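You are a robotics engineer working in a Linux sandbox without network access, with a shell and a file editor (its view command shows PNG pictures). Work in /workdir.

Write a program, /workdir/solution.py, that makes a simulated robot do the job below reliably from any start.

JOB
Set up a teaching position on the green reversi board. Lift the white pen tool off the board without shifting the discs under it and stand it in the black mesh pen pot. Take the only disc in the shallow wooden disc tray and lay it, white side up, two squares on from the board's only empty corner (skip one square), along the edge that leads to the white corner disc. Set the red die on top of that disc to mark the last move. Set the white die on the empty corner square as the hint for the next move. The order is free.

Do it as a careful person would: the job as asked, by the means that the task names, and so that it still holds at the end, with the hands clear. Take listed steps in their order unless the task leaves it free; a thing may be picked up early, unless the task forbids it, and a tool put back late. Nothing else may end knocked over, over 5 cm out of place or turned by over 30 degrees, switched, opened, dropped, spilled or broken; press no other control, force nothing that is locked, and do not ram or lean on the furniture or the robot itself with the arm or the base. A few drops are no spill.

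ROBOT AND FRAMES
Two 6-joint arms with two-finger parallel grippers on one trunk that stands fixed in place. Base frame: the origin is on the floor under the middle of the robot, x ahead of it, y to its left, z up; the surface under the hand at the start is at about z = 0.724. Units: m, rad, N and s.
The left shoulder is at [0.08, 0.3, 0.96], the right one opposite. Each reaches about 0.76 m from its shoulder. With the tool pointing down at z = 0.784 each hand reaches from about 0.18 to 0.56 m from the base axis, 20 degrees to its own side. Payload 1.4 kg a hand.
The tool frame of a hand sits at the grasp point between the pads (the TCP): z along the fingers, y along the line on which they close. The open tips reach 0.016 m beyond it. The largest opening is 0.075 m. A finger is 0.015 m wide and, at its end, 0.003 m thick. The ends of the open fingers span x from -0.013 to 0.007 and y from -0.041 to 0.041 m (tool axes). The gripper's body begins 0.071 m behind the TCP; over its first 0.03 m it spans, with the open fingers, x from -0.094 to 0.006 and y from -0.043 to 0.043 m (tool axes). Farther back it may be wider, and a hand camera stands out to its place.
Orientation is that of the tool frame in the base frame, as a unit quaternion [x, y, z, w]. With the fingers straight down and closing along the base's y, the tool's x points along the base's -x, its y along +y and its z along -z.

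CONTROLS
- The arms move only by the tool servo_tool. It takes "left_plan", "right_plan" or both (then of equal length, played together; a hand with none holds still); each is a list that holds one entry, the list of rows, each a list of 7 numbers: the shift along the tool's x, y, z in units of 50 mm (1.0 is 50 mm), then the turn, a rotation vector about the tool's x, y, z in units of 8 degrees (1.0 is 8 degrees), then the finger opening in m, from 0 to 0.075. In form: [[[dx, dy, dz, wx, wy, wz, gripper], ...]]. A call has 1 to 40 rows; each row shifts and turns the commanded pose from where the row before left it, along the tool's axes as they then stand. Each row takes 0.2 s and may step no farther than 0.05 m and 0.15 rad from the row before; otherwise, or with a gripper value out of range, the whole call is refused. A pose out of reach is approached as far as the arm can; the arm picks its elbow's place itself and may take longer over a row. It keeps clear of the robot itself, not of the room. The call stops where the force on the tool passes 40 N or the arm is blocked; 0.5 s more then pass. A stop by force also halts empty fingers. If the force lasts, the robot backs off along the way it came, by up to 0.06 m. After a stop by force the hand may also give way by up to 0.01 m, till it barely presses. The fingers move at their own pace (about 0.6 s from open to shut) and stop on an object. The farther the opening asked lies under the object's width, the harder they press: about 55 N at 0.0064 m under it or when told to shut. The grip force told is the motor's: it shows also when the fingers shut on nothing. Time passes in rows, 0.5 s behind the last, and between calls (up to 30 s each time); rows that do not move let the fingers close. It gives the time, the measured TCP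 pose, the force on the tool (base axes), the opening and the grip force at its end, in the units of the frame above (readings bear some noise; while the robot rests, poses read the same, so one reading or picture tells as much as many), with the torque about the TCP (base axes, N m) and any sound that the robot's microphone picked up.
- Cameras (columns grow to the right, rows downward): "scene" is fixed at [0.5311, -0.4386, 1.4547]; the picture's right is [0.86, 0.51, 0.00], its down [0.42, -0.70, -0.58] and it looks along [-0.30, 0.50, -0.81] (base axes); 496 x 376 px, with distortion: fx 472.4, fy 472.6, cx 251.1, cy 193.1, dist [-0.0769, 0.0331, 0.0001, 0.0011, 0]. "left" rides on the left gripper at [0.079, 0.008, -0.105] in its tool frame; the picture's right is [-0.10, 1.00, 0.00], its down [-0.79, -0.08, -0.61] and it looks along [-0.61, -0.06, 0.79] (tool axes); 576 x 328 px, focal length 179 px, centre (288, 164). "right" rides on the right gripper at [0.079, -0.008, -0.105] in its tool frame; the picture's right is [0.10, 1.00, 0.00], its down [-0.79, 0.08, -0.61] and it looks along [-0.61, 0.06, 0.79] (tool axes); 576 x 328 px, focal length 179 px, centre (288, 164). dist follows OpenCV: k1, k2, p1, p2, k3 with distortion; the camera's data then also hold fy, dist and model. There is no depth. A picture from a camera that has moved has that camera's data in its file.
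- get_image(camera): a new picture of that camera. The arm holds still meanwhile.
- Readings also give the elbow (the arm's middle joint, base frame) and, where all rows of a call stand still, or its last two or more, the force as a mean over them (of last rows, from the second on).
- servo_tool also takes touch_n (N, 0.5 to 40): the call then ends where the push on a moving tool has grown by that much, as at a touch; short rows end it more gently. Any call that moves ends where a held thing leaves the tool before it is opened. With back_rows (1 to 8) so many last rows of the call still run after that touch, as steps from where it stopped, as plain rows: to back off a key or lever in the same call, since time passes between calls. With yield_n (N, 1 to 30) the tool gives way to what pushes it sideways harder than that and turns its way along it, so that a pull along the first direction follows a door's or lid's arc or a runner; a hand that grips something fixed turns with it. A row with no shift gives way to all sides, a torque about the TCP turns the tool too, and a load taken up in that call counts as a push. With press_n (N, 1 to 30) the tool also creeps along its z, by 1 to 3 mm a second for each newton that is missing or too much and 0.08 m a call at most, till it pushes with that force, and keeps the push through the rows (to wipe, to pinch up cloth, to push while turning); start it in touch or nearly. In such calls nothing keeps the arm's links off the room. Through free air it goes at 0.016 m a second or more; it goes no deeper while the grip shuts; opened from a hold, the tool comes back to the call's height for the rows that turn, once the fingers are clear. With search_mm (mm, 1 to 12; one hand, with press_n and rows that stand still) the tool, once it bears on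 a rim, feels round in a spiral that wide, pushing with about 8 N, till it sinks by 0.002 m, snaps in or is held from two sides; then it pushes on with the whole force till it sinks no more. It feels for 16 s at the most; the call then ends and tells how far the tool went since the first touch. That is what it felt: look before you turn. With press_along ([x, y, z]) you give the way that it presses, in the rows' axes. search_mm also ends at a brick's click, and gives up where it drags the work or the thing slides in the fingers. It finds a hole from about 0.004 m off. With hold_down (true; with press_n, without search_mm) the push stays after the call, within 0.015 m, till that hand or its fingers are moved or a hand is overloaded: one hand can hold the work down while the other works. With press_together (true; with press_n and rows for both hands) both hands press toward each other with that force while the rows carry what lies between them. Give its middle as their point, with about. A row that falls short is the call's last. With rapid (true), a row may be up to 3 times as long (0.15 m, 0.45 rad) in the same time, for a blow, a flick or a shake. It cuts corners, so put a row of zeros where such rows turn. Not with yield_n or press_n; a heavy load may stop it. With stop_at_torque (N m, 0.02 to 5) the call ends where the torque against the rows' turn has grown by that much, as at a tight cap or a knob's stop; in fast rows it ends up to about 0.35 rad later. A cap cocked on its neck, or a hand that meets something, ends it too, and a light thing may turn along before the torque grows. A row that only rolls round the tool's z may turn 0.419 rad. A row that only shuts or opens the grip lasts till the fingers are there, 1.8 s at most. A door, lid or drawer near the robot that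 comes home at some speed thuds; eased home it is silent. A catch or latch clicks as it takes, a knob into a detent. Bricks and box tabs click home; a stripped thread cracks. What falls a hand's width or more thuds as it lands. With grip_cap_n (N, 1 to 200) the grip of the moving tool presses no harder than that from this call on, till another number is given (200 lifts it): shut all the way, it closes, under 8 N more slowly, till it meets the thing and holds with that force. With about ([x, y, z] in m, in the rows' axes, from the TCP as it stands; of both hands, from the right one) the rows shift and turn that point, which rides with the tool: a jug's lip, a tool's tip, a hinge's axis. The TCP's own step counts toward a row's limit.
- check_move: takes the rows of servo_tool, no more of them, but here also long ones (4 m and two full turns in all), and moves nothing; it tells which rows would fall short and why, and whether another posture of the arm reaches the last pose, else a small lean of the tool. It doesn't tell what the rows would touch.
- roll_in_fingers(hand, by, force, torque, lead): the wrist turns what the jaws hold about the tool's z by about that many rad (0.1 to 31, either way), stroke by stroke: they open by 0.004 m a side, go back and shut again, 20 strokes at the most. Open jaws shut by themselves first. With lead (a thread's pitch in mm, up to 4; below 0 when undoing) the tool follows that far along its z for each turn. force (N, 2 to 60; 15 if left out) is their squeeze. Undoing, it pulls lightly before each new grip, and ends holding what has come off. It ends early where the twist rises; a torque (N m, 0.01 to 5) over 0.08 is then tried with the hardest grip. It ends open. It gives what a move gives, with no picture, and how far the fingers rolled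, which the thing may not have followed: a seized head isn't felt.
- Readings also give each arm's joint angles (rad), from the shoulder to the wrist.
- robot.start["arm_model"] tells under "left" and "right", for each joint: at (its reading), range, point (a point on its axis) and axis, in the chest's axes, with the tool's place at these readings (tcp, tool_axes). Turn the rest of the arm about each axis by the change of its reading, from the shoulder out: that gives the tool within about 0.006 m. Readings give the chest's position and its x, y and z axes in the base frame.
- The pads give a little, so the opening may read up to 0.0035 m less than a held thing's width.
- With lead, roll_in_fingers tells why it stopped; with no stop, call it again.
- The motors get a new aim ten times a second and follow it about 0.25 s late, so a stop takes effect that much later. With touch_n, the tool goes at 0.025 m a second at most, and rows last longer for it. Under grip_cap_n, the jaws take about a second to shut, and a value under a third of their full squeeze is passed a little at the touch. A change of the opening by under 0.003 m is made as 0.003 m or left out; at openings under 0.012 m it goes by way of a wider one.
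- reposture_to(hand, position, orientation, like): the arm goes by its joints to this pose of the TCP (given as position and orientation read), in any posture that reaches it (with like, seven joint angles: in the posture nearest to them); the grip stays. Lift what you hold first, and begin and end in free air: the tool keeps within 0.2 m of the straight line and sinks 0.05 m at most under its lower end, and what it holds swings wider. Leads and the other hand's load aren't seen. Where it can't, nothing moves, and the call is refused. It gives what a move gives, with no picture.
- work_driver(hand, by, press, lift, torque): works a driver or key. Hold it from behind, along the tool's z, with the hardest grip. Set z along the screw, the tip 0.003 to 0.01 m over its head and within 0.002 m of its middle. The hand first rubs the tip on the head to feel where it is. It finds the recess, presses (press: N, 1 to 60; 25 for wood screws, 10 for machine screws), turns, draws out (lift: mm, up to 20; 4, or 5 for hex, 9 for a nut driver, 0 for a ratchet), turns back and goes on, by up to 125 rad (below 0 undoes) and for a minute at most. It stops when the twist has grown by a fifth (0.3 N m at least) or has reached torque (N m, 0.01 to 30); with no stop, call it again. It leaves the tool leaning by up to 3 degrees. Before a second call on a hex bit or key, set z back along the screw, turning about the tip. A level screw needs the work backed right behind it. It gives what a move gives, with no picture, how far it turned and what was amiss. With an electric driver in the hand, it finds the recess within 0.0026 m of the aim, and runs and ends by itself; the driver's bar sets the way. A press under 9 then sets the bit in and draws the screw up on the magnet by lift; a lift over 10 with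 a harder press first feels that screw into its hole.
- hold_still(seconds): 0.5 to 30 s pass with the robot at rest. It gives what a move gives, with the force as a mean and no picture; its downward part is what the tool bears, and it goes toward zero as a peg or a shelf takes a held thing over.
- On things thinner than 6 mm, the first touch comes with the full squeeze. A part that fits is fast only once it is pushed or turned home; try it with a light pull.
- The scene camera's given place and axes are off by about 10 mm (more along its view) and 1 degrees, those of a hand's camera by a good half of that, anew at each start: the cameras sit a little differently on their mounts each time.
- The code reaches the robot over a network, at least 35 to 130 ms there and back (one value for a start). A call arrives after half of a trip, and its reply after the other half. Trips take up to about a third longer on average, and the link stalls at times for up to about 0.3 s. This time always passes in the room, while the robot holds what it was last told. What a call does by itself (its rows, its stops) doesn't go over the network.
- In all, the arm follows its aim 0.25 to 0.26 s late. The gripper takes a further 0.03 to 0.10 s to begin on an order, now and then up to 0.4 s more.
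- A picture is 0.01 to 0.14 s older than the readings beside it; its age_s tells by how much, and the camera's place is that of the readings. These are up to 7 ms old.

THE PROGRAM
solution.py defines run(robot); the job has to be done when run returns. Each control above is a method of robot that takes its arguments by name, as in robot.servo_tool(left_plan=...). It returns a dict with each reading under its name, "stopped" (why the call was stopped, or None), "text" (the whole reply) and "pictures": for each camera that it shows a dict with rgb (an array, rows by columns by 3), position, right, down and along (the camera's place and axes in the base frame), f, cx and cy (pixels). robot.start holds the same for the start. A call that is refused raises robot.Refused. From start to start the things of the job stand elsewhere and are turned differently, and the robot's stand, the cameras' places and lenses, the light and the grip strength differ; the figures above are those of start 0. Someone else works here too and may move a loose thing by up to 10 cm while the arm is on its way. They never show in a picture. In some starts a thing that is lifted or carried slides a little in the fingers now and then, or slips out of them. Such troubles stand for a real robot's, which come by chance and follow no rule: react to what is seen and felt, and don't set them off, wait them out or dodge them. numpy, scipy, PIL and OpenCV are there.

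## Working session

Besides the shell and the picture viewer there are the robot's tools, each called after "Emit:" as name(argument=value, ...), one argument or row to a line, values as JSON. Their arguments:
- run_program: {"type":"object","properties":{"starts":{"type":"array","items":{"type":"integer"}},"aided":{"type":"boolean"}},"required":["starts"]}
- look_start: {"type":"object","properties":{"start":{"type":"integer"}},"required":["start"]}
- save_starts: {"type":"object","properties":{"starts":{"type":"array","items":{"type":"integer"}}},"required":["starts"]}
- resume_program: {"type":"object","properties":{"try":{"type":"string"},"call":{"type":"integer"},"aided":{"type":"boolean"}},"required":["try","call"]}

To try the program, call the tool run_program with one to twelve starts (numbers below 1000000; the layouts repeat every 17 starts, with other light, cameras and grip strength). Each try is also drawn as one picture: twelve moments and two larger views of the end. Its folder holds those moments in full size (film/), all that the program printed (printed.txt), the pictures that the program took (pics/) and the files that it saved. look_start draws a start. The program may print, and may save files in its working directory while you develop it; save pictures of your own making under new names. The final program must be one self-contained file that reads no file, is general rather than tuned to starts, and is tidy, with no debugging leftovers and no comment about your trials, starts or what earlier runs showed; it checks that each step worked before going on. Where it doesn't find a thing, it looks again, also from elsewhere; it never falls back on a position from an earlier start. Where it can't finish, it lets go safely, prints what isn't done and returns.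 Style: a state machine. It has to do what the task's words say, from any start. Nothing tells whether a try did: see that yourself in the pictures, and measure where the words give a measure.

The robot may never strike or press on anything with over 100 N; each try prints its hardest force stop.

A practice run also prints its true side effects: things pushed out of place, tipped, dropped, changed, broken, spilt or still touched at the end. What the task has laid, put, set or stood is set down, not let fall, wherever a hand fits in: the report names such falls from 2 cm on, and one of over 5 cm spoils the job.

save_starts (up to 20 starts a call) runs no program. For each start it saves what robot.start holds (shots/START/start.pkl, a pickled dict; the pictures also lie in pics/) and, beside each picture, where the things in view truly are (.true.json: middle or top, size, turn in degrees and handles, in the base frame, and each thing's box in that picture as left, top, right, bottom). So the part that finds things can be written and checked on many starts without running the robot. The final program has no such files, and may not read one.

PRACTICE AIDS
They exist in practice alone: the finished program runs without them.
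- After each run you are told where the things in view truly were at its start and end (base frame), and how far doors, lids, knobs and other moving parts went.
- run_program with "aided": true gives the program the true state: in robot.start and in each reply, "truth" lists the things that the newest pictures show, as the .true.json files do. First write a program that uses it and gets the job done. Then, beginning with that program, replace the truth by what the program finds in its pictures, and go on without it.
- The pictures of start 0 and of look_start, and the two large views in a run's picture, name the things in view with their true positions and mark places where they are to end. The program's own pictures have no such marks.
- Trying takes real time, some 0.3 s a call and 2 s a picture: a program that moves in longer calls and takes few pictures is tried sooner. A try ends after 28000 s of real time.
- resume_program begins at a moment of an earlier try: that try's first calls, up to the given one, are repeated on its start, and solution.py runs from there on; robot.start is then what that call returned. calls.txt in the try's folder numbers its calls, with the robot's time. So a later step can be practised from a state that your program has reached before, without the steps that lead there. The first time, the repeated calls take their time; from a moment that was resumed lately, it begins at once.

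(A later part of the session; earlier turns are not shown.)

```bash
cd /workdir && cat src/d_arm.py src/e_rig.py src/f_things.py
```

```text
# ---------------------------------------------------------------- arms

# A finger's sections: z, x of its back and front edge, thickness.
FINGER = [(0.016, -0.0027, 0.0065, 0.0021), (0.004, -0.011, 0.007, 0.0038), (-0.006, -0.019, 0.007, 0.0057),
          (-0.014, -0.026, 0.007, 0.007), (-0.053, -0.05, 0.007, 0.024), (-0.071, -0.06, 0.007, 0.024)]
HAND_BODY = lattice(np.linspace(-0.094, 0.006, 6), np.linspace(-0.048, 0.048, 5), [-0.068, -0.101])
WRIST = np.vstack([circle(0.045, z, 10) for z in (-0.13, -0.16, -0.2)]) - [0.044, 0, 0]
HAND_CAMERA = lattice([0.03, 0.06, 0.1], [-0.025, 0, 0.025], [-0.13, -0.09])
PINCH = np.array([0.0, 0.0, 0.012])
WIDE_OPEN = 0.075


def finger(side, opening):
    """The corners of a finger's sections in the tool frame."""
    return np.array([[(x, side * (opening / 2 + y), z) for x in (back, front) for y in (0, thickness)]
                     for z, back, front, thickness in FINGER])


def hand_points(opening):
    corners = np.concatenate([finger(side, opening) for side in (-1, 1)], 1)
    edges = np.linspace(corners[:-1], corners[1:], 3, endpoint=False).reshape(-1, 3)
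    return np.vstack([edges, HAND_BODY, WRIST, HAND_CAMERA])


class Arm:
    """Kinematics of one arm and a Kalman filter for how it departs from its readings."""

    JOINTS = [0, 1, 3, 4, 5, 6]
    # The filter's state: the camera's mount, the joints' offsets and give, the shoulder's pose, and all else.
    MOUNT, OFFSET, FLEX, BASE, REST = slice(0, 6), slice(6, 12), slice(12, 18), slice(18, 24), slice(24, 30)
    ERROR = np.r_[[0] * 12, [0, 0.001, 0.0004, 0.008, 0.016, 0], [0, 0, 0, 0, -0.02, 0], [0] * 6]
    SPREAD = np.ravel([[0.005, 0.005, 0.011, 0.009, 0.009, 0.009], [0.005, 0.01, 0.01, 0.06, 0.05, 0.05],
                       [0, 0.0005, 0.0007, 0.004, 0.008, 0], [0.022, 0.022, 0.022, 0.005, 0.006, 0.02],
                       [0.0006, 0.0006, 0.0006, 0.002, 0.002, 0.002]])
    LINK_WEIGHTS = np.array([14.4, 9.6, 4.6, 3.9, 6.9])
    PLAY = np.array([0.003, 0.0006, 0.0003, 0.0004, 0.0013, 0.0006])
    FRICTION = np.array([0.003, 0.012, 0.004, 0.003, 0.004, 0.004])

    def __init__(self, name, start):
        self.name = name
        model, chest = start["arm_model"][name], np.array(start["chest position"])
        self.home = np.array(model["at"])[self.JOINTS]
        self.limits = np.array(model["range"])[self.JOINTS]
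        self.points = np.array(model["point"])[self.JOINTS] + chest
        self.axes = np.array(model["axis"])[self.JOINTS]
        self.axes /= np.linalg.norm(self.axes, axis=1)[:, None]
        self.tool = frame(Rotation.from_matrix(np.array(model["tool_axes"]).T).as_matrix(), model["tcp"] + chest)
        self.forget()
        self.joints, self.slack, self.sense = self.home.copy(), np.zeros(6), np.zeros(6)
        self.read(start)
        self.mount = inverse(self.reading) @ camera_pose(start["pictures"][name])
        self.command = self.reading.copy()
        self.grip, self.sag, self.pressing = min(self.opening, WIDE_OPEN), np.zeros(6), False

    def read(self, reply):
        joints = np.array(reply[self.name + "_joint angles"])[self.JOINTS]
        moved = joints - self.joints
        self.slack = np.clip(self.slack - np.where(abs(moved) > 0.0015, moved, 0), -self.PLAY, self.PLAY)
        keep = np.ones(30)
        keep[self.REST] = np.exp(-np.linalg.norm(moved) / 0.4)
        self.error *= keep
        self.cover = self.cover * np.outer(keep, keep) + np.diag(self.SPREAD ** 2 * (1 - keep ** 2))
        self.joints = joints
        self.reading = frame(Rotation.from_quat(reply[self.name + "_orientation"]).as_matrix(),
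                             reply[self.name + "_position"])
        self.opening = reply[self.name + "_opening"]
        self.force = np.array(reply[self.name + "_wrist_force"])

    def forget(self):
        self.error, self.cover = self.ERROR.copy(), np.diag(self.SPREAD ** 2)

    def chain(self, joints):
        """The tool's pose and the joints' points and axes."""
        turn, shift, points, axes = np.eye(3), np.zeros(3), [], []
        for point, axis, angle in zip(self.points, self.axes, joints - self.home):
            points.append(turn @ point + shift)
            axes.append(turn @ axis)
            turn = turn @ rotation(axis * angle)
            shift = points[-1] - turn @ point
        return frame(turn, shift) @ self.tool, np.array(points), np.array(axes)

    def solve(self, pose, seed=None, margin=0.06):
        """Joint angles that read as this pose, or None."""
        joints = np.array(self.home if seed is None else seed)
        scale = np.array([1, 1, 1, 0.2, 0.2, 0.2])
        for _ in range(30):
            tool, points, axes = self.chain(joints)
            miss = np.r_[pose[:3, 3] - tool[:3, 3], rotvec(pose @ inverse(tool))] * scale
            if np.linalg.norm(miss) < 3e-4:
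                return joints
            rates = np.c_[np.cross(axes, tool[:3, 3] - points), axes] * scale
            step = np.linalg.solve(rates @ rates.T + 1e-4 * np.eye(6), rates @ miss)
            moved = np.clip(joints + step * min(1, 0.5 / abs(step).max()),
                            self.limits[:, 0] + margin, self.limits[:, 1] - margin)
            if abs(moved - joints).max() < 2e-4:
                break
            joints = moved
        return None

    def departure(self, joints, error):
        """The true tool frame in the tool frame that is read."""
        tool, points, axes = self.chain(joints)
        middles = np.r_[(points[1:5] + points[2:]) / 2, [transform(tool, [-0.04, 0, -0.09])]]
        carried = np.triu(np.ones((6, 5)), -1) * self.LINK_WEIGHTS
        lever = carried @ middles - carried.sum(1)[:, None] * points
        torque = axes[:, 1] * lever[:, 0] - axes[:, 0] * lever[:, 1]
        bent = self.chain(joints + error[self.OFFSET] + error[self.FLEX] * torque + self.slack)[0]
        foot = frame(np.eye(3), self.points[0])
        return inverse(tool) @ foot @ twist(error[self.BASE]) @ inverse(foot) @ bent @ twist(error[self.REST])

    @property
    def pose(self):
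        return self.reading @ self.departure(self.joints, self.error)

    def lens(self, error=None):
        """The hand camera's true pose in the tool frame."""
        return self.mount @ twist((self.error if error is None else error)[self.MOUNT])

    def camera(self, given, error=None):
        error = self.error if error is None else error
        return given @ inverse(self.mount) @ self.departure(self.joints, error) @ self.lens(error)

    def camera_cover(self, given):
        seen = inverse(self.camera(given))
        rates = jacobian(lambda d: untwist(seen @ self.camera(given, self.error + d)), len(self.error))[1]
        return rates @ self.cover @ rates.T

    def learn(self, residual, noise, gate):
        """Filter step on residual(error) = 0; an outlier is left out."""
        error = self.error.copy()
        for _ in range(2):
            miss, rates = jacobian(lambda d: residual(error + d), len(error))
            miss = miss + rates @ (self.error - error)
            weight = np.linalg.inv(rates @ self.cover @ rates.T + noise)
            gain = self.cover @ rates.T @ weight
            error = self.error - gain @ miss
        if miss @ weight @ miss > gate:
            return False
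        self.error, self.cover = error, self.cover - gain @ rates @ self.cover
        return True

    def learn_camera(self, given, seen, information):
        noise = 1.5 * np.linalg.inv(information) + np.diag([0.0002] * 3 + [0.0007] * 3) ** 2
        return self.learn(lambda error: untwist(inverse(seen) @ self.camera(given, error)), noise, 60)

    def reading_for(self, pose, seed=None, margin=0.06):
        """The reading at which the tool truly has this pose and its joint angles, or None."""
        joints = self.joints if seed is None else seed
        for _ in range(2):
            reading = pose @ inverse(self.departure(joints, self.error))
            joints = self.solve(reading, joints, margin)
            if joints is None:
                return None
        return reading, joints

    def bearing(self, point):
        return np.arctan2(point[1] - self.points[0, 1], point[0] - self.points[0, 0])

    def ease(self, pose):
        """How far the joints stay from their limits and the elbow from stretched; -1 if out of reach."""
        solved = self.reading_for(pose)
        if solved is None:
            return -1.0
        room = np.minimum(solved[1] - self.limits[:, 0], self.limits[:, 1] - solved[1])
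        return min(room.min(), 2.9 - solved[1][2], 0.4 * (solved[1][2] - 0.5))

    def path(self, goals, step):
        """Readings and joint angles from here straight through these true poses, or None."""
        joints = self.solve(self.reading, self.joints, 0)
        path = [(self.reading, self.joints if joints is None else joints)]
        for goal in goals:
            first, last = path[-1], self.reading_for(goal, path[-1][1], 0.02)
            if last is None:
                return None
            count = max(np.linalg.norm(last[0][:3, 3] - first[0][:3, 3]) / step,
                        np.linalg.norm(last[1] - first[1]) / 0.11)
            for share in np.linspace(0, 1, int(count) + 2)[1:-1]:
                joints = first[1] + share * (last[1] - first[1])
                swung = self.chain(joints)[0]
                straight = frame(swung[:3, :3], (first[0] + share * (last[0] - first[0]))[:3, 3])
                solved = self.solve(straight, joints, 0.02)
                path.append((swung, joints) if solved is None else (straight, solved))
            path.append(last)
        return path

    def climb(self, pose, height):
        """The poses that lead up to a height: straight up while the reach lasts, then toward the shoulder."""
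        lift, back = (height - pose[2, 3]) * UP, -heading(self.bearing(pose[:3, 3]))
        if lift[2] <= 0:
            return []
        straight = [shifted(pose, share * lift) for share in (1, 0.8, 0.6, 0.4, 0.2)]
        slanted = [shifted(pose, lift + draw * back) for draw in np.arange(0.02, 0.15, 0.02)]
        bend, top = (next(filter(self.reading_for, way), pose) for way in (straight, slanted))
        return [bend] if bend is straight[0] else [bend, top]

    def drag(self, joints):
        """By how much friction makes the tool trail its command."""
        tool, points, axes = self.chain(joints)
        return self.FRICTION * self.sense @ np.c_[np.cross(axes, tool[:3, 3] - points), axes]

    def commands(self, path):
        """The commands that lead the soft arm along a path."""
        lag = np.r_[self.command[:3, 3] - self.reading[:3, 3], rotvec(self.command @ inverse(self.reading))]
        most = np.repeat([0.03, 0.1], 3)
        if not self.pressing:
            self.sag = np.clip(lag - self.drag(path[0][1]), -most, most)
        for (_, before), (reading, joints) in zip(path, path[1:]):
            self.sense = np.clip(self.sense + (joints - before) / 0.004, -1, 1)
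            lead = self.sag + self.drag(joints)
            yield frame(rotation(lead[3:]) @ reading[:3, :3], reading[:3, 3] + lead[:3])

    def rows(self, commands):
        rows = []
        for command in commands:
            step = inverse(self.command) @ command
            count = int(max(np.linalg.norm(step[:3, 3]) / 0.048, np.linalg.norm(rotvec(step)) / 0.14)) + 1
            turn = rotvec(step) / count
            rows += [[*(step[:3, 3] @ rotation(turn * k) / count / 0.05), *(turn / np.radians(8)), self.grip]
                     for k in range(count)]
            self.command = command
        return rows

    def solids(self):
        """The arm as convex sets of points."""
        pose, points = self.pose, self.chain(self.joints)[1]
        fingers = [finger(side, self.opening) for side in (-1, 1)]
        hand = [part.reshape(-1, 3) for sections in fingers for part in (sections[:4], sections[3:])]
        hand += [np.vstack([sections[-1] for sections in fingers] + [HAND_BODY]), WRIST, HAND_CAMERA]
        bulk = lattice(*[[-0.05, 0.05]] * 3)
        return ([transform(pose, part) for part in hand]
                + [np.vstack([points[k] + bulk, points[k + 1] + bulk]) for k in range(5)])

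    def find_fingertip(self, view, side):
        """How well a fingertip stands out in a picture, and where."""
        part = finger(side, self.opening)[:3]
        tip = view.project(part[0].mean(0), self.lens())
        window, field = (tip + lattice(range(-k, k + 1), range(-k, k + 1)) for k in (9, 25))
        wedge = blur(coverage(view.project(part.reshape(-1, 3), self.lens()), window, 1).reshape(19, 19), 0.7)
        match = cv2.matchTemplate(-sample(view.rgb[..., 1], field).reshape(51, 51), wedge, cv2.TM_CCOEFF_NORMED)
        fine = lattice(*[np.arange(0, 32, 0.125)] * 2)
        match = cv2.remap(match, np.float32(fine[:, ::-1].reshape(256, 256, 2)), None, cv2.INTER_CUBIC)
        return match.max(), tip + fine[match.argmax()] - 16

    def learn_fingertips(self, views):
        """Ties the camera to the open fingertips, once each was seen before a plain background."""
        scores, seen = zip(*[best(self.find_fingertip(view, side) for view in views) for side in (-1, 1)])
        tips = [finger(side, self.opening)[0].mean(0) for side in (-1, 1)]
        return min(scores) > 1.02 - 0.009 * len(views) and self.learn(
            lambda error: (views[0].project(tips, self.lens(error)) - seen).ravel(), 0.3 ** 2 * np.eye(4), 40)


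class Rig:
    """The robot: its two arms and its cameras."""

    def __init__(self, robot):
        self.robot = robot
        self.arms = {name: Arm(name, robot.start) for name in ("left", "right")}
        self.forget()

    def forget(self):
        """Drops all that was learnt from pictures."""
        self.board = self.scene_pose = self.bare_table = None
        self.whites = {}
        for arm in self.arms.values():
            arm.forget()

    def play(self, arm, rows, **options):
        for first in range(0, len(rows), 40):
            plan = [[[float(value) for value in row] for row in rows[first:first + 40]]]
            try:
                reply = self.robot.servo_tool(**{arm.name + "_plan": plan}, **options)
            except self.robot.Refused as refusal:
                arm.command = arm.reading.copy()
                raise Trouble(f"a move was refused ({refusal})") from None
            for each in self.arms.values():
                each.read(reply)
            if reply["stopped"] or "out of reach" in reply["text"]:
                arm.command = arm.reading.copy()
                if reply["stopped"] or not np.allclose(np.array(rows)[:, :6], 0):
                    raise Trouble(reply["stopped"] or f"the {arm.name} arm fell short")

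    def follow(self, arm, path):
        if path is None:
            raise Trouble(f"the {arm.name} arm can't reach")
        commands = list(arm.commands(path))
        self.play(arm, arm.rows(commands + 2 * commands[-1:]))
        if np.linalg.norm(arm.reading[:3, 3] - path[-1][0][:3, 3]) > 0.008:
            self.play(arm, arm.rows(3 * commands[-1:]))
        arm.pressing = arm.force[2] > 4 and arm.reading[2, 3] - path[-1][0][2, 3] > 0.001

    def move(self, arm, *goals, step=0.03):
        self.follow(arm, arm.path(goals, step))

    def settle(self, arm, goal, tolerance=0.002, tries=2):
        for _ in range(tries):
            if arm.pressing or np.linalg.norm(arm.pose[:3, 3] - goal[:3, 3]) < tolerance:
                break
            self.move(arm, goal, step=0.01)

    def set_grip(self, arm, opening):
        """Moves the fingers and waits until they are there or rest on something."""
        arm.grip = opening
        for _ in range(4):
            before = arm.opening
            self.play(arm, arm.rows([arm.command] * 2), grip_cap_n=25)
            if min(abs(arm.opening - opening), abs(arm.opening - before)) < 0.0015:
                break

    def look(self, camera):
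        """A new picture; the board's grid in it corrects the camera's pose."""
        view = View(self.robot.get_image(camera=camera)["pictures"][camera])
        view.fitted = False
        if camera == "scene" and self.scene_pose is not None:
            view.pose, view.fitted = self.scene_pose, True
        elif camera != "scene":
            arm = self.arms[camera]
            arm.reading = view.given @ inverse(arm.mount)
            view.pose = arm.camera(view.given)
            fit = self.board and self.board.match(view, arm.camera_cover(view.given))
            view.fitted = bool(fit) and arm.learn_camera(view.given, *fit)
            view.pose = arm.camera(view.given)
        view.hidden = view.silhouette([solid for arm in self.arms.values() for solid in arm.solids()], 2)
        if camera in self.whites:
            view.sort_colours(self.whites[camera], self.bare_table)
        return view

    def scene_views(self):
        """A picture of the fixed camera, if that is tied to the board."""
        return [] if self.scene_pose is None else [self.look("scene")]


# ---------------------------------------------------------------- things

class Shape:
    """How a thing looks: its face shows its colour, its other parts may. Its frame lies on its underside.

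    It is searched at these yaws, is easily mistaken for itself turned by the twins, and counts as
    found from that contrast with its surround on.
    """

    def __init__(self, colour, face, parts, contrast, yaws=(0,), twins=(0,)):
        self.colour, self.face, self.parts, self.contrast = colour, face, parts, contrast
        self.yaws, self.twins, self.points = np.radians(yaws), np.radians(twins), np.vstack(parts)
        self.length, self.width, self.height = np.ptp(self.points, axis=0)


class Thing(Shape):
    """A thing to be moved: the fingertips' gap from its support, and how near its target it has to end."""

    def __init__(self, *looks, gap, tolerance=0.0):
        super().__init__(*looks)
        self.gap, self.tolerance = gap, tolerance


def lid(solid):
    return solid[solid[:, 2] == solid[:, 2].max()]


def walls(half, thickness, height):
    """The four walls of a flat box."""
    return [box(half * (1 - axis) + thickness / 2 * axis, height) + side * np.r_[(half - thickness / 2) * axis, 0]
            for axis in np.eye(2) for side in (-1, 1)]


DISC = np.vstack([circle(DISC_RADIUS, 0), circle(DISC_RADIUS, DISC_HEIGHT)])
CUBE = np.vstack([lattice(*np.outer(DIE / 2 - 0.0017 * (1 - axis), [-1, 1])) for axis in np.eye(3)]) + DIE / 2 * UP
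PEN_BODY = lattice([-PEN_HALF, 0.029], [-PEN_WIDTH / 2, PEN_WIDTH / 2], [0, PEN_HEIGHT])
PEN_POINT = np.vstack([lattice([0.029, 0.046], [-PEN_WIDTH / 2, PEN_WIDTH / 2], [0, PEN_HEIGHT]),
                       lattice([PEN_HALF], [-0.002, 0.002], [0.0035, 0.0075])])
POT = np.vstack([circle(POT_FOOT_RADIUS, 0), circle(POT_RADIUS, POT_HEIGHT)])
TRAY = box(TRAY_HALF, TRAY_HEIGHT)
BOTTLE = np.vstack([circle(BOTTLE_RADIUS, z) for z in (0, BOTTLE_HEIGHT - 0.009)] + [circle(0.01, BOTTLE_HEIGHT)])
DIE_TOP = lid(box([0.007, 0.007], DIE))
THINGS = {
    "disc": Thing("white", lid(DISC), [DISC], 0.65, gap=0.0003, tolerance=0.005),
    "red die": Thing("red", CUBE, [CUBE], 0.4, (0, 30, 60), (0, 35), gap=0.0025, tolerance=0.008),
    "white die": Thing("white", DIE_TOP, [CUBE], 0.58, (0, 30, 60), (0, 35), gap=0.0025, tolerance=0.008),
    "pen": Thing("white", lid(PEN_BODY), [PEN_BODY, PEN_POINT], 0.7, range(0, 180, 6), (0, 180), gap=0.0035),
}
SHAPES = {
    "tray": Shape("amber", TRAY, [TRAY], 0.45, range(0, 180, 10)),
    "pot": Shape("black", circle(POT_FOOT_RADIUS, POT_FLOOR), [POT], 0.6),
    "bottle": Shape("white", circle(0.014, BOTTLE_HEIGHT - 0.003), [BOTTLE], 0.65),
    **{name: THINGS[name] for name in ("red die", "pen", "disc", "white die")},
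}


def pencil_line(foot, top):
    """Points along a pencil that leans from one bearing on the pot's floor over another on its rim."""
    foot = POT_FLOOR * UP + (POT_FOOT_RADIUS - 0.004) * heading(foot)
    rim = POT_HEIGHT * UP + (POT_RADIUS - 0.006) * heading(top)
    return foot + np.linspace(0, PENCIL_LENGTH, 24)[:, None] * unit(rim - foot)
```

```bash
cd /workdir && cat src/g1_room.py src/g2_see.py
```

```text
# ---------------------------------------------------------------- planning

class Room:
    """Height maps of what the hands have to keep clear of and of what may overhang; snags are poses that failed."""

    CELL, CORNER, SHAPE = 0.003, np.array([0.1, -0.6]), (440, 250)
    LEVELS = np.r_[np.arange(0, 0.05, 0.004), np.arange(0.05, 0.21, 0.01)]

    def __init__(self, table, solids, clutter, overhangs, snags):
        height = np.zeros(self.SHAPE, np.float32)
        for solid in sorted(solids, key=lambda solid: solid[:, 2].max()):
            fill(height, (solid[:, :2] - self.CORNER) / self.CELL, solid[:, 2].max() - table)
        self.table, self.height, self.snags = table, np.maximum(height, clutter), snags
        self.overhangs = cv2.dilate(overhangs, np.ones((5, 5)))

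    def gaps(self):
        return np.stack([cv2.distanceTransform(np.uint8(self.height <= level + 0.001), cv2.DIST_L2, 5)
                         for level in self.LEVELS[:-1]], -1).clip(0, 100) * self.CELL

    def cells(self, points):
        cells = np.clip(np.round((points[:, :2] - self.CORNER) / self.CELL), 0, np.array(self.SHAPE[::-1]) - 1)
        return tuple(cells.astype(int).T[::-1])

    def hides(self, view, pixels, height):
        """Whether something stands between the camera and what these pixels see at that height."""
        levels = self.LEVELS[self.table + self.LEVELS > height + 0.002]
        return np.any([self.height[self.cells(view.ground(pixels, self.table + level))] > level
                       for level in levels[self.table + levels < view.pose[2, 3]]], 0)

    def clearance(self, points, floor=0.0):
        """The points' distances from all that rises above the floor's height."""
        tops = self.table + self.LEVELS[1:]
        use = tops > floor + 0.0045
        return np.hypot(self.gaps[self.cells(points)][:, use], np.maximum(points[:, 2:] - tops[use], 0)).min(1)

    def freedom(self, pose, opening, floor):
        """A hand's clearance in multiples of what it should have; the fingertips need least."""
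        local = hand_points(opening)
        points = transform(pose, local)
        above = np.where(local[:, 2] < -0.04, points[:, 2] - floor, 1)
        return (np.minimum(self.clearance(points, floor), above) / (0.0056 - 0.1 * local[:, 2])).min()

    def overhung(self, points):
        """The share of these points that lies where something may overhang."""
        return np.mean(points[:, 2] < self.table + self.overhangs[self.cells(points)])

    def risk(self, pose, opening):
        share = self.overhung(transform(pose, hand_points(opening)))
        offsets = (np.r_[apart(snag, pose) / 0.02, rotvec(inverse(snag) @ pose) / 0.6] for snag in self.snags)
        return 6 * np.sqrt(share) + 2 * sum(np.exp(-offset @ offset) for offset in offsets)


def tips_at(point, axes, opening):
    """The tool's pose with its fingertips round a point and their lowest corner level with it."""
    fingers = np.vstack([finger(side, opening)[:2] for side in (-1, 1)]).reshape(-1, 3)
    position = point - axes @ PINCH
    position[2] = point[2] - (fingers @ axes[2]).min()
    return frame(axes, position)


def rate(arm, room, pose, opening, floor, cost=0.0):
    """How good a pose is to work in; None if it can't be had."""
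    freedom = room.freedom(pose, opening, floor)
    ease = arm.ease(pose) if freedom > 0.4 else -1
    if ease > 0.02:
        ease = min(ease, arm.ease(shifted(pose, HOVER * UP)))
    if ease < 0.02:
        return None
    turn = np.angle(np.exp(1j * (yaw_of(pose @ twist([0, 0, 0, 0, 0, np.pi])) - arm.bearing(pose[:3, 3]))))
    return -1 / min(freedom, 2.5) - 0.08 / min(ease, 0.4) - 0.05 * turn ** 2 - room.risk(pose, opening) - cost


def pinched(tool, pose, thing):
    """A thing's pose in the tool frame once the pads have centred it and laid themselves flat on it."""
    local = inverse(tool) @ pose
    middle, axis = thing.height / 2 * UP, local[:3, 2]
    if thing is THINGS["pen"]:
        middle[0], axis = transform(inverse(local), PINCH)[0], local[:3, 0]
    axes = rotation(np.cross(axis, unit(axis * [1, 0, 1]))) @ local[:3, :3]
    return frame(axes, transform(local, middle) * [1, 0, 1] - axes @ middle)


def release_options(arm, room, target, thing, in_hand):
    ahead = -inverse(in_hand)[:3, 0]
    for turn in np.radians(np.arange(-100, 101, 20)):
        yaw = arm.bearing(target) + turn - np.arctan2(ahead[1], ahead[0])
        pose = upright(target, yaw) @ inverse(in_hand)
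        yield rate(arm, room, pose, thing.width + 0.012, target[2]), pose


def plan_release(arm, world, name, in_hand):
    choice = best(release_options(arm, world.room(name), world.target(name), THINGS[name], in_hand))
    if choice is None:
        raise Trouble(f"the {name}'s place is out of reach")
    return choice[1]


def grasp_options(arms, world, name, pitches, turns, rolls=(0,), lifts=(0,)):
    """For each arm and pitch, the best grasp from which the thing can also be set down level."""
    thing, room, pose = THINGS[name], world.room(name), world.where[name]
    opening = thing.width + SPARE
    for arm, pitch in itertools.product(arms, np.radians(pitches)):
        takes = []
        for turn, roll, lift in itertools.product(np.radians(turns), np.radians(rolls), lifts):
            axes = tool_axes(yaw_of(pose) + turn, pitch, roll)
            grasp = tips_at(pose[:3, 3] + (thing.gap + lift) * UP, axes, opening)
            cost = 2 * abs(roll) + 100 * lift + 0.6 * (name != "disc") * abs(np.sin(2 * turn))
            takes.append((rate(arm, room, grasp, opening, pose[2, 3] + lift, cost), grasp))
        take = best(takes)
        leave = take and best(release_options(arm, room, world.target(name), thing, pinched(take[1], pose, thing)))
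        if leave:
            yield take[0] + leave[0] - 2 * (pitch - 0.3) ** 2, (arm, take[1])


def pen_grasp_options(arm, world):
    """Grasps just ahead of the pen's middle, with the hand's back toward its point."""
    room, pose, opening = world.room("pen"), world.where["pen"], PEN_WIDTH + SPARE
    for pitch, skew in itertools.product(np.radians([5, 12, 20, 28, -3]), np.radians([0, -15, 15])):
        axes = tool_axes(yaw_of(pose) + np.pi + skew, pitch)
        grasp = tips_at(transform(pose, [0.012, 0, THINGS["pen"].gap]), axes, opening)
        yield rate(arm, room, grasp, opening, pose[2, 3], abs(pitch - 0.08) + 8 * abs(skew)), (arm, grasp)


def plan_grasp(arms, world, name):
    """The arm and the tool's pose that take a thing best, or None. Odd grasps are tried where plain ones are poor."""
    pitches, rolls = (6, 14, 20, 26, 32, 38), range(-24, 25, 8)
    if name == "pen":
        choice = best(pen_grasp_options(arms["right"], world))
    elif name == "disc":
        choice = best(grasp_options(arms.values(), world, name, pitches, range(0, 360, 20)))
    else:
        choice = best(grasp_options(arms.values(), world, name, pitches, range(0, 360, 90), rolls))
        if choice is None or choice[0] < -3.2:
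            choice = best(grasp_options(arms.values(), world, name, (0, *pitches, 46), range(0, 360, 15), rolls,
                                        (0, DISC_HEIGHT)))
    return choice and choice[1]


def plan_slide(arms, world, name):
    """The arm, the pose of its shut fingers on top of a thing, and the shift that draws it into the open; or None."""
    room, pose = world.room(name), world.where[name]
    top = pose[:3, 3] + THINGS[name].height * UP
    shifts = circle(0.028, 0)
    shift = shifts[np.argmax(sum(room.clearance(pose[:3, 3] + share * shifts, pose[2, 3]) for share in (0.5, 1)))]
    options = []
    for arm, turn, pitch in itertools.product(arms.values(), np.radians(range(-80, 81, 20)), (0.05, 0.25, 0.45)):
        touch = tips_at(top, tool_axes(arm.bearing(top) + turn, pitch), 0)
        ratings = [rate(arm, room, each, 0, top[2], pitch / 2) for each in (touch, shifted(touch, shift))]
        options.append((None if None in ratings else sum(ratings), (arm, touch, shift)))
    choice = best(options)
    return choice and choice[1]


def pen_upright(position, lean, spin):
    """The pen with its point down; lean is a rotation vector, position is its middle."""
    axes = rotation(lean) @ rotation(spin * UP) @ rotation([0, np.pi / 2, 0])
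    return frame(axes, position - axes @ (PEN_HEIGHT / 2 * UP))


def plan_hand_over(giver, taker, world, in_hand):
    """The giver's pose with the pen's tail up, and the taker's pose in the pen's frame."""
    room, options = world.room("pen"), []
    grasps = []
    for quarter in range(4):
        axes = rotation([quarter * np.pi / 2, 0, 0]) @ rotation([0, np.pi / 2 - 0.4, 0])
        grasps.append(frame(axes, [0.02 - PEN_HALF, 0, PEN_HEIGHT / 2] - axes @ PINCH))
    for x, y, height, yaw, pitch in itertools.product((0.34, 0.42), (-0.03, 0.05), (0.13, 0.16), (0.8, 1.2, 1.57),
                                                      (1.3, 1.55)):
        offer = frame(tool_axes(yaw, pitch), [x, y, world.board.table + height])
        clear = room.clearance(transform(offer, np.vstack([hand_points(0.05), transform(in_hand, PEN_POINT)]))).min()
        ease = giver.ease(offer) if clear > 0.02 else -1
        if ease < 0.05:
            continue
        for grasp in grasps:
            take = offer @ in_hand @ grasp
            gap = cdist(transform(offer, hand_points(0.05)), transform(take, hand_points(0.05))).min()
            both = min(ease, taker.ease(take), taker.ease(shifted(take, 0.06 * UP))) if gap > 0.02 else -1
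            if both > 0.05:
                options.append((2 * min(both, 0.4) + 10 * min(gap, 0.04) - take[2, 2] - 2 * height, (offer, grasp)))
    if not options:
        raise Trouble("the hands can't meet")
    return best(options)[1]


def plan_stand(arm, world, in_hand, stands):
    """The pen's best pose among these (rating, foot, direction of its tail)."""
    room, options = world.room("pen"), []
    for (rating, foot, up), spin in itertools.product(stands, np.radians(np.arange(0, 360, 30))):
        pen = pen_upright(foot + PEN_HALF * up, np.arccos(up[2]) * unit(np.cross(UP, up)), spin)
        tool = pen @ inverse(in_hand)
        freedom = room.freedom(tool, PEN_WIDTH + 0.03, world.board.table)
        ease = min(arm.ease(tool), arm.ease(shifted(tool, 0.13 * up))) if freedom > 0.4 else -1
        if ease > 0.05:
            options.append((rating - 1 / min(freedom, 2.5) + 2 * min(ease, 0.3), pen))
    if not options:
        raise Trouble("the pen can't be set down")
    return best(options)[1]


def stands_in_pot(world):
    """Stands on the pot's floor that are clear of the pencil and lean the way the pen will rest."""
    steps, stands = np.linspace(0, 1, 12)[:, None], []
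    for foot, mouth in itertools.product(circle(0.019, POT_FLOOR, 16), circle(0.02, POT_HEIGHT, 16)):
        way = (mouth - foot) * [1, 1, 0]
        if not 0.012 < np.linalg.norm(way) < 0.032:
            continue
        rest = next(spot for spot in mouth + np.arange(0, 0.04, 0.001)[:, None] * unit(way)
                    if np.linalg.norm(spot[:2]) > POT_RADIUS - PEN_WIDTH / 2)
        swept = np.vstack([foot + steps * (top - foot) for top in (mouth, rest)])
        clearance = cdist(swept, world.pencil).min(initial=0.025)
        stands.append((100 * clearance, world.where["pot"][:3, 3] + foot, unit(mouth - foot)))
    return sorted(stands, key=lambda stand: -stand[0])[:8]


def stands_on_table(world, table):
    """Stands from which the pen sinks on to a free stretch amid these points of the table; the flatter, the better."""
    room, stands = world.room("pen"), []
    for middle, way in itertools.product(table[::7], circle(1, 0, 8)):
        stretch = middle + np.linspace(-PEN_HALF, PEN_HALF, 12)[:, None] * way
        if cdist(stretch, table).min(1).max() < 0.01:
            stands.append((100 * room.clearance(stretch).min(), stretch[0], way))
    return [(rating - rise, foot, unit(way + rise * UP))
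            for rating, foot, way in sorted(stands, key=lambda stand: -stand[0])[:16] for rise in (0.6, 1.2)]


# ---------------------------------------------------------------- seeing

class Sighting:
    """The pixels round a shape in one picture: where they show its colour and where they lack it."""

    def __init__(self, view, shape, pose, evidence, room):
        self.view, self.shape = view, shape
        middle = shape.face.mean(0) * [1, 1, 0]
        half = abs(shape.points - middle).max(0)[:2] + 0.014 + 0.1 * shape.width
        corners = view.project(transform(pose, middle + box(half, shape.height)))
        rows, columns = np.nonzero(fill(np.zeros(view.size[::-1], np.uint8), corners, 1))
        self.stride = int(np.sqrt(len(rows) / 2500)) + 1
        self.pixels = np.c_[columns, rows][(rows % self.stride == 0) & (columns % self.stride == 0)]
        free = ~room.hides(view, self.pixels, pose[2, 3] + shape.face[:, 2].max()) if len(self.pixels) else 0
        self.shows, self.lacks = (image[self.pixels[:, 1], self.pixels[:, 0]] * free for image in evidence)
        outline = cv2.convexHull(np.float32(view.project(transform(pose, shape.face))))
        self.area = cv2.contourArea(outline) / self.stride ** 2 + 8
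        self.margin = 1.5 + min(0.4 * shape.width, 0.012) * view.scale(pose[:3, 3])

    def outside(self, pose, solids):
        return np.min([beyond(self.view.project(transform(pose, solid)), self.pixels) for solid in solids], 0)

    def score(self, pose):
        face, parts = (np.clip(0.5 - self.outside(pose, solids) / (self.stride + 0.5), 0, 1)
                       for solids in ([self.shape.face], self.shape.parts))
        return (parts @ self.shows - face @ self.lacks) / self.area

    def verdict(self, pose):
        """The share of the face that is in sight, and by how much it has more of the colour than its surround."""
        gap, seen = self.outside(pose, self.shape.parts), self.shows + self.lacks
        face, ring = self.outside(pose, [self.shape.face]) < -0.5, (gap > 1.5) & (gap < self.margin)
        filled, spilt = (self.shows[zone].sum() / (seen[zone].sum() + 1) for zone in (face, ring))
        return seen[face].sum() / self.area, filled - spilt


def fit_shape(shape, sightings, guess, turns):
    """The pose in the plane of the guess that fits the pictures best, starting from each of these turns."""
    scale = np.array([0.005, 0.005, min(0.4, 0.012 / shape.length)])[:2 + (len(shape.yaws) > 1)]
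    middle = upright(shape.face.mean(0))

    def moved(change, turn):
        x, y, yaw = np.r_[change * scale, 0][:3]
        return guess @ middle @ upright([x, y, 0], yaw + turn) @ inverse(middle)

    def cost(change, turn):
        return 0.002 * change @ change - sum(sighting.score(moved(change, turn)) for sighting in sightings)

    def descend(turn):
        change = np.zeros(len(scale))
        for size in (1.0, -0.6):
            simplex = change + size * np.vstack([0 * scale, np.eye(len(scale))])
            change = minimize(cost, change, (turn,), "Nelder-Mead",
                              options={"initial_simplex": simplex, "xatol": 0.04, "fatol": 1, "maxfev": 150}).x
        return -cost(change, turn), moved(change, turn)

    return best(map(descend, turns))[1]


def stands_out(views, colour, points):
    """How much more of a colour these points show than their surround, in all pictures but the most telling."""
    shows, seen = [], 0
    for view in views:
        shade, pixels = view.colours[colour], view.project(points)
        visible = sample(np.float32(~view.hidden), pixels)
        shows.append(visible * sample(shade - blur(shade, 0.014 * view.scale(points.reshape(-1, 3)[0])), pixels))
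        seen = seen + visible
    return (np.sum(shows, 0) - np.max(shows, 0)) / np.maximum(seen - 1, 1.5)


def doubt(points):
    """Things of the job lie within reach, so what looks like one far away is likely something else."""
    return 2.5 * np.maximum(np.linalg.norm(points[..., :2], axis=-1) - WORK_RADIUS, 0)


class World:
    """What lies where on the table."""

    STEP = 0.002
    PLANE = lattice(np.arange(0.15, 0.75, STEP), np.arange(-0.55, 0.6, STEP), [0]).reshape(300, -1, 3)

    def __init__(self, board, snags=()):
        self.board, self.snags, self.where, self.placed = board, snags, {}, set()
        self.clutter = self.overhangs = np.zeros(Room.SHAPE)
        self.corner, self.square = board.targets()
        self.pencil = self.pen_end = np.zeros((0, 3))  # points, from the pot's foot
        self.pen_brought_to = None  # the pot's pose at that time

    def target(self, name):
        if name == "red die":
            return self.where["disc"][:3, 3] + DISC_HEIGHT * UP
        return transform(self.board.pose, Board.CELLS[self.square if name == "disc" else self.corner])

    def in_place(self, name):
        if name == "pen":
            return len(self.pen_end) > 0
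        if name not in self.where or name == "red die" and not self.in_place("disc"):
            return False
        tolerance = THINGS[name].tolerance + 0.002 * (name in self.placed)
        return np.linalg.norm(self.where[name][:3, 3] - self.target(name)) < tolerance

    def missing(self):
        return {"tray", "pot", *THINGS} - self.where.keys() - ({"pen"} if len(self.pen_end) else set())

    def solids(self, name):
        return [transform(self.where[name], part) for part in SHAPES[name].parts]

    def room(self, without):
        board = self.board
        slab = [box([BOARD_HALF] * 2, 0)] + walls(np.full(2, BOARD_HALF), BOARD_HALF - 4.03 * SQUARE, BOARD_RIM)
        solids = [transform(board.pose, solid) for solid in slab] + board.discs()
        for name in self.where.keys() - {without}:
            parts = walls(TRAY_HALF, TRAY_WALL, TRAY_HEIGHT) if name == "tray" else SHAPES[name].parts
            solids += [transform(self.where[name], part) for part in parts]
        if "pot" in self.where and without != "pot":
            solids += [self.where["pot"][:3, 3] + point + box([0.005] * 2, 0.005)
                       for point in np.vstack([self.pencil, self.pen_end])]
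        return Room(board.table, solids, self.clutter, self.overhangs, self.snags)

    def on_board(self, points):
        return abs(transform(inverse(self.board.pose), points)[..., :2]).max(-1) < BOARD_HALF

    def grounded(self, name, pose):
        """The pose, set down on what lies under it."""
        point, height = pose[:3, 3], self.board.table
        if self.on_board(point):
            discs = self.board.discs() + (self.solids("disc") if name != "disc" and "disc" in self.where else [])
            nearest = min(np.linalg.norm((disc.mean(0) - point)[:2]) for disc in discs)
            height = self.board.top + DISC_HEIGHT * (name == "pen" or nearest < DISC_RADIUS)
        elif name in THINGS and "tray" in self.where:
            height += TRAY_FLOOR * (abs(transform(inverse(self.where["tray"]), point)[:2]) < TRAY_HALF).all()
        return shifted(pose, (height - point[2]) * UP)

    def evidence(self, name, view):
        """Where a picture shows a thing's colour, unless another thing accounts for that, and where it doesn't."""
        colour = SHAPES[name].colour
        others = [other for other in self.where if other != name and SHAPES[other].colour == colour]
        alike = view.silhouette([solid for other in others for solid in self.solids(other)], 1)
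        if name in self.where:
            alike &= ~view.silhouette(self.solids(name), 2)
        if colour == "white":
            alike |= view.silhouette(self.board.discs(white_only=name == "pen"), 1)
        elif colour == "black":
            alike |= view.silhouette([self.board.solid()], 1)
        shade = view.colours[colour]
        return shade * ~(view.hidden | alike), (1 - shade) * ~view.hidden

    def candidates(self, name, views):
        """The poses at which a thing's face stands out most from its surround."""
        shape = SHAPES[name]
        level = self.board.table + 0.002 + shape.face[:, 2].mean() + BOARD_HEIGHT * self.on_board(self.PLANE)
        plane = self.PLANE + level[..., None] * UP
        shows, lacks = sum(sample(np.dstack(self.evidence(name, view)), view.project(plane))
                           for view in views).transpose(2, 0, 1)
        shade, margin = (shows + 0.1) / (shows + lacks + 0.4), min(0.5 * shape.width, 0.014)
        span = int((shape.length * 0.7 + 2 * margin) / self.STEP)
        window, matches = lattice(*[np.arange(-span, span + 1) * self.STEP] * 2, [0]), []
        for yaw in shape.yaws:
            local = (window @ rotation(yaw * UP))[:, :2]
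            face = beyond(shape.face[:, :2], local) < 0
            gap = np.min([beyond(part[:, :2], local) for part in shape.parts], 0)
            ring = (gap > 0.003) & (gap < 0.003 + margin)
            kernel = np.float32(face / face.sum() - ring / ring.sum()).reshape(2 * span + 1, -1)
            matches.append(cv2.filter2D(shade, -1, kernel))
        match, yaws = (np.max(matches, 0) - doubt(plane)).ravel(), shape.yaws[np.argmax(matches, 0)].ravel()
        points = plane.reshape(-1, 3)
        for _ in range(3):
            peak = match.argmax()
            yield upright(points[peak], yaws[peak])
            match[np.linalg.norm(points - points[peak], axis=1) < shape.length] = -1

    def fit(self, name, views, guess, turns=(0,), sights=0.4):
        """How convincing the best pose near a guess is if it should be in sight that often, and that pose."""
        shape, room = SHAPES[name], self.room(name)
        sightings = [Sighting(view, shape, guess, self.evidence(name, view), room) for view in views]
        sightings = [sighting for sighting in sightings if (sighting.shows + sighting.lacks).sum() > 10]
        if not sightings:
            return 0, guess
        pose = fit_shape(shape, sightings, guess, turns)
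        shares, contrasts = np.array([sighting.verdict(pose) for sighting in sightings]).T
        return shares @ contrasts / max(shares.sum(), sights) - doubt(pose[:3, 3]), pose

    def locate(self, name, views):
        """Finds a thing near its last place, or else anywhere; it is forgotten if the pictures don't show it."""
        shape, quality, pose = SHAPES[name], 0, self.where.pop(name, None)
        if pose is not None:
            quality, pose = self.fit(name, views, self.grounded(name, pose), shape.twins, 0.6)
        if quality < shape.contrast:
            quality, pose = best(self.fit(name, views, self.grounded(name, guess), shape.twins, 1.4)
                                 for guess in self.candidates(name, views))
        if quality >= shape.contrast:
            self.where[name] = self.fit(name, views, self.grounded(name, pose), shape.twins)[1]

    def look_closer(self, name, view):
        """A thing's pose by a picture from close by, or None if it isn't where it was."""
        quality, pose = self.fit(name, [view], self.where[name], SHAPES[name].twins)
        if quality < 0.6 * SHAPES[name].contrast:
            return None
        self.where[name] = self.grounded(name, pose)
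        return self.where[name]

    def look_into_pot(self, views):
        """Finds the pot, the pencil in it and, if the pen was brought there, its white end above the rim."""
        self.pen_end = self.pen_end[:0]
        self.locate("pot", views)
        if "pot" not in self.where:
            return
        pot, bearings = self.where["pot"][:3, 3], np.radians(np.arange(0, 360, 6))
        rods = np.array([pencil_line(foot, top) for foot in bearings[::2] for top in bearings])
        quality, rod = best(zip(stands_out(views, "green", pot + rods).mean(1), rods))
        if quality > 0.15:
            self.pencil = rod
        if self.pen_brought_to is None or apart(self.where["pot"], self.pen_brought_to) > 0.11:
            return
        spots = lattice(*[np.arange(-0.054, 0.055, 0.003)] * 2, np.arange(POT_HEIGHT + 0.015, 0.137, 0.003))
        spots = spots[np.linalg.norm(spots[:, :2], axis=1) < 0.054]
        quality, spot = best(zip(stands_out(views, "white", pot + spots), spots))
        if quality > 0.35:
            self.pen_end = spot + circle(0.006, 0.004, 6)

    def carve(self, views):
        """Finds what else stands on the table: columns through which the pictures show no wood."""
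        rise, (rows, columns) = 0.012, Room.SHAPE
        levels = np.arange(0, 0.15, rise)
        cells = lattice(range(0, columns, 2), range(0, rows, 2), [0]) * Room.CELL + [*Room.CORNER, self.board.table]
        known = [self.board.solid()] + [solid for name in self.where for solid in self.solids(name)]
        bare = covered = 0
        for view in views:
            pixels = view.project(cells.reshape(columns // 2, rows // 2, 1, 3) + levels[:, None] * UP)
            telling = ~(view.hidden | view.silhouette(known, 3))
            bare = bare + sample(view.colours["wood"] * telling, pixels)
            covered = covered + sample((1 - view.colours["wood"]) * telling, pixels)
        behind_table = np.cumsum((bare[..., 0] > 1.5) & (covered[..., 0] < 0.3), 0) > 8
        solid = (covered > 2 * bare + 1.2) & behind_table[..., None]
        tops = [(solid * np.cumprod(solid | (levels < gap), 2) * (levels + rise)).max(2).T for gap in (0, 0.05)]
        self.clutter, self.overhangs = (np.kron(top * (top > 0.02), np.ones((2, 2))) for top in tops)

    def recognise(self, views, held):
        self.clutter = np.zeros(Room.SHAPE)
        self.look_into_pot(views)
        for name in SHAPES:
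            if name not in (held, "pot") and not (name == "pen" and self.in_place(name)):
                self.locate(name, views)
        self.placed = {name for name in THINGS if self.in_place(name)}
        self.carve(views)
```

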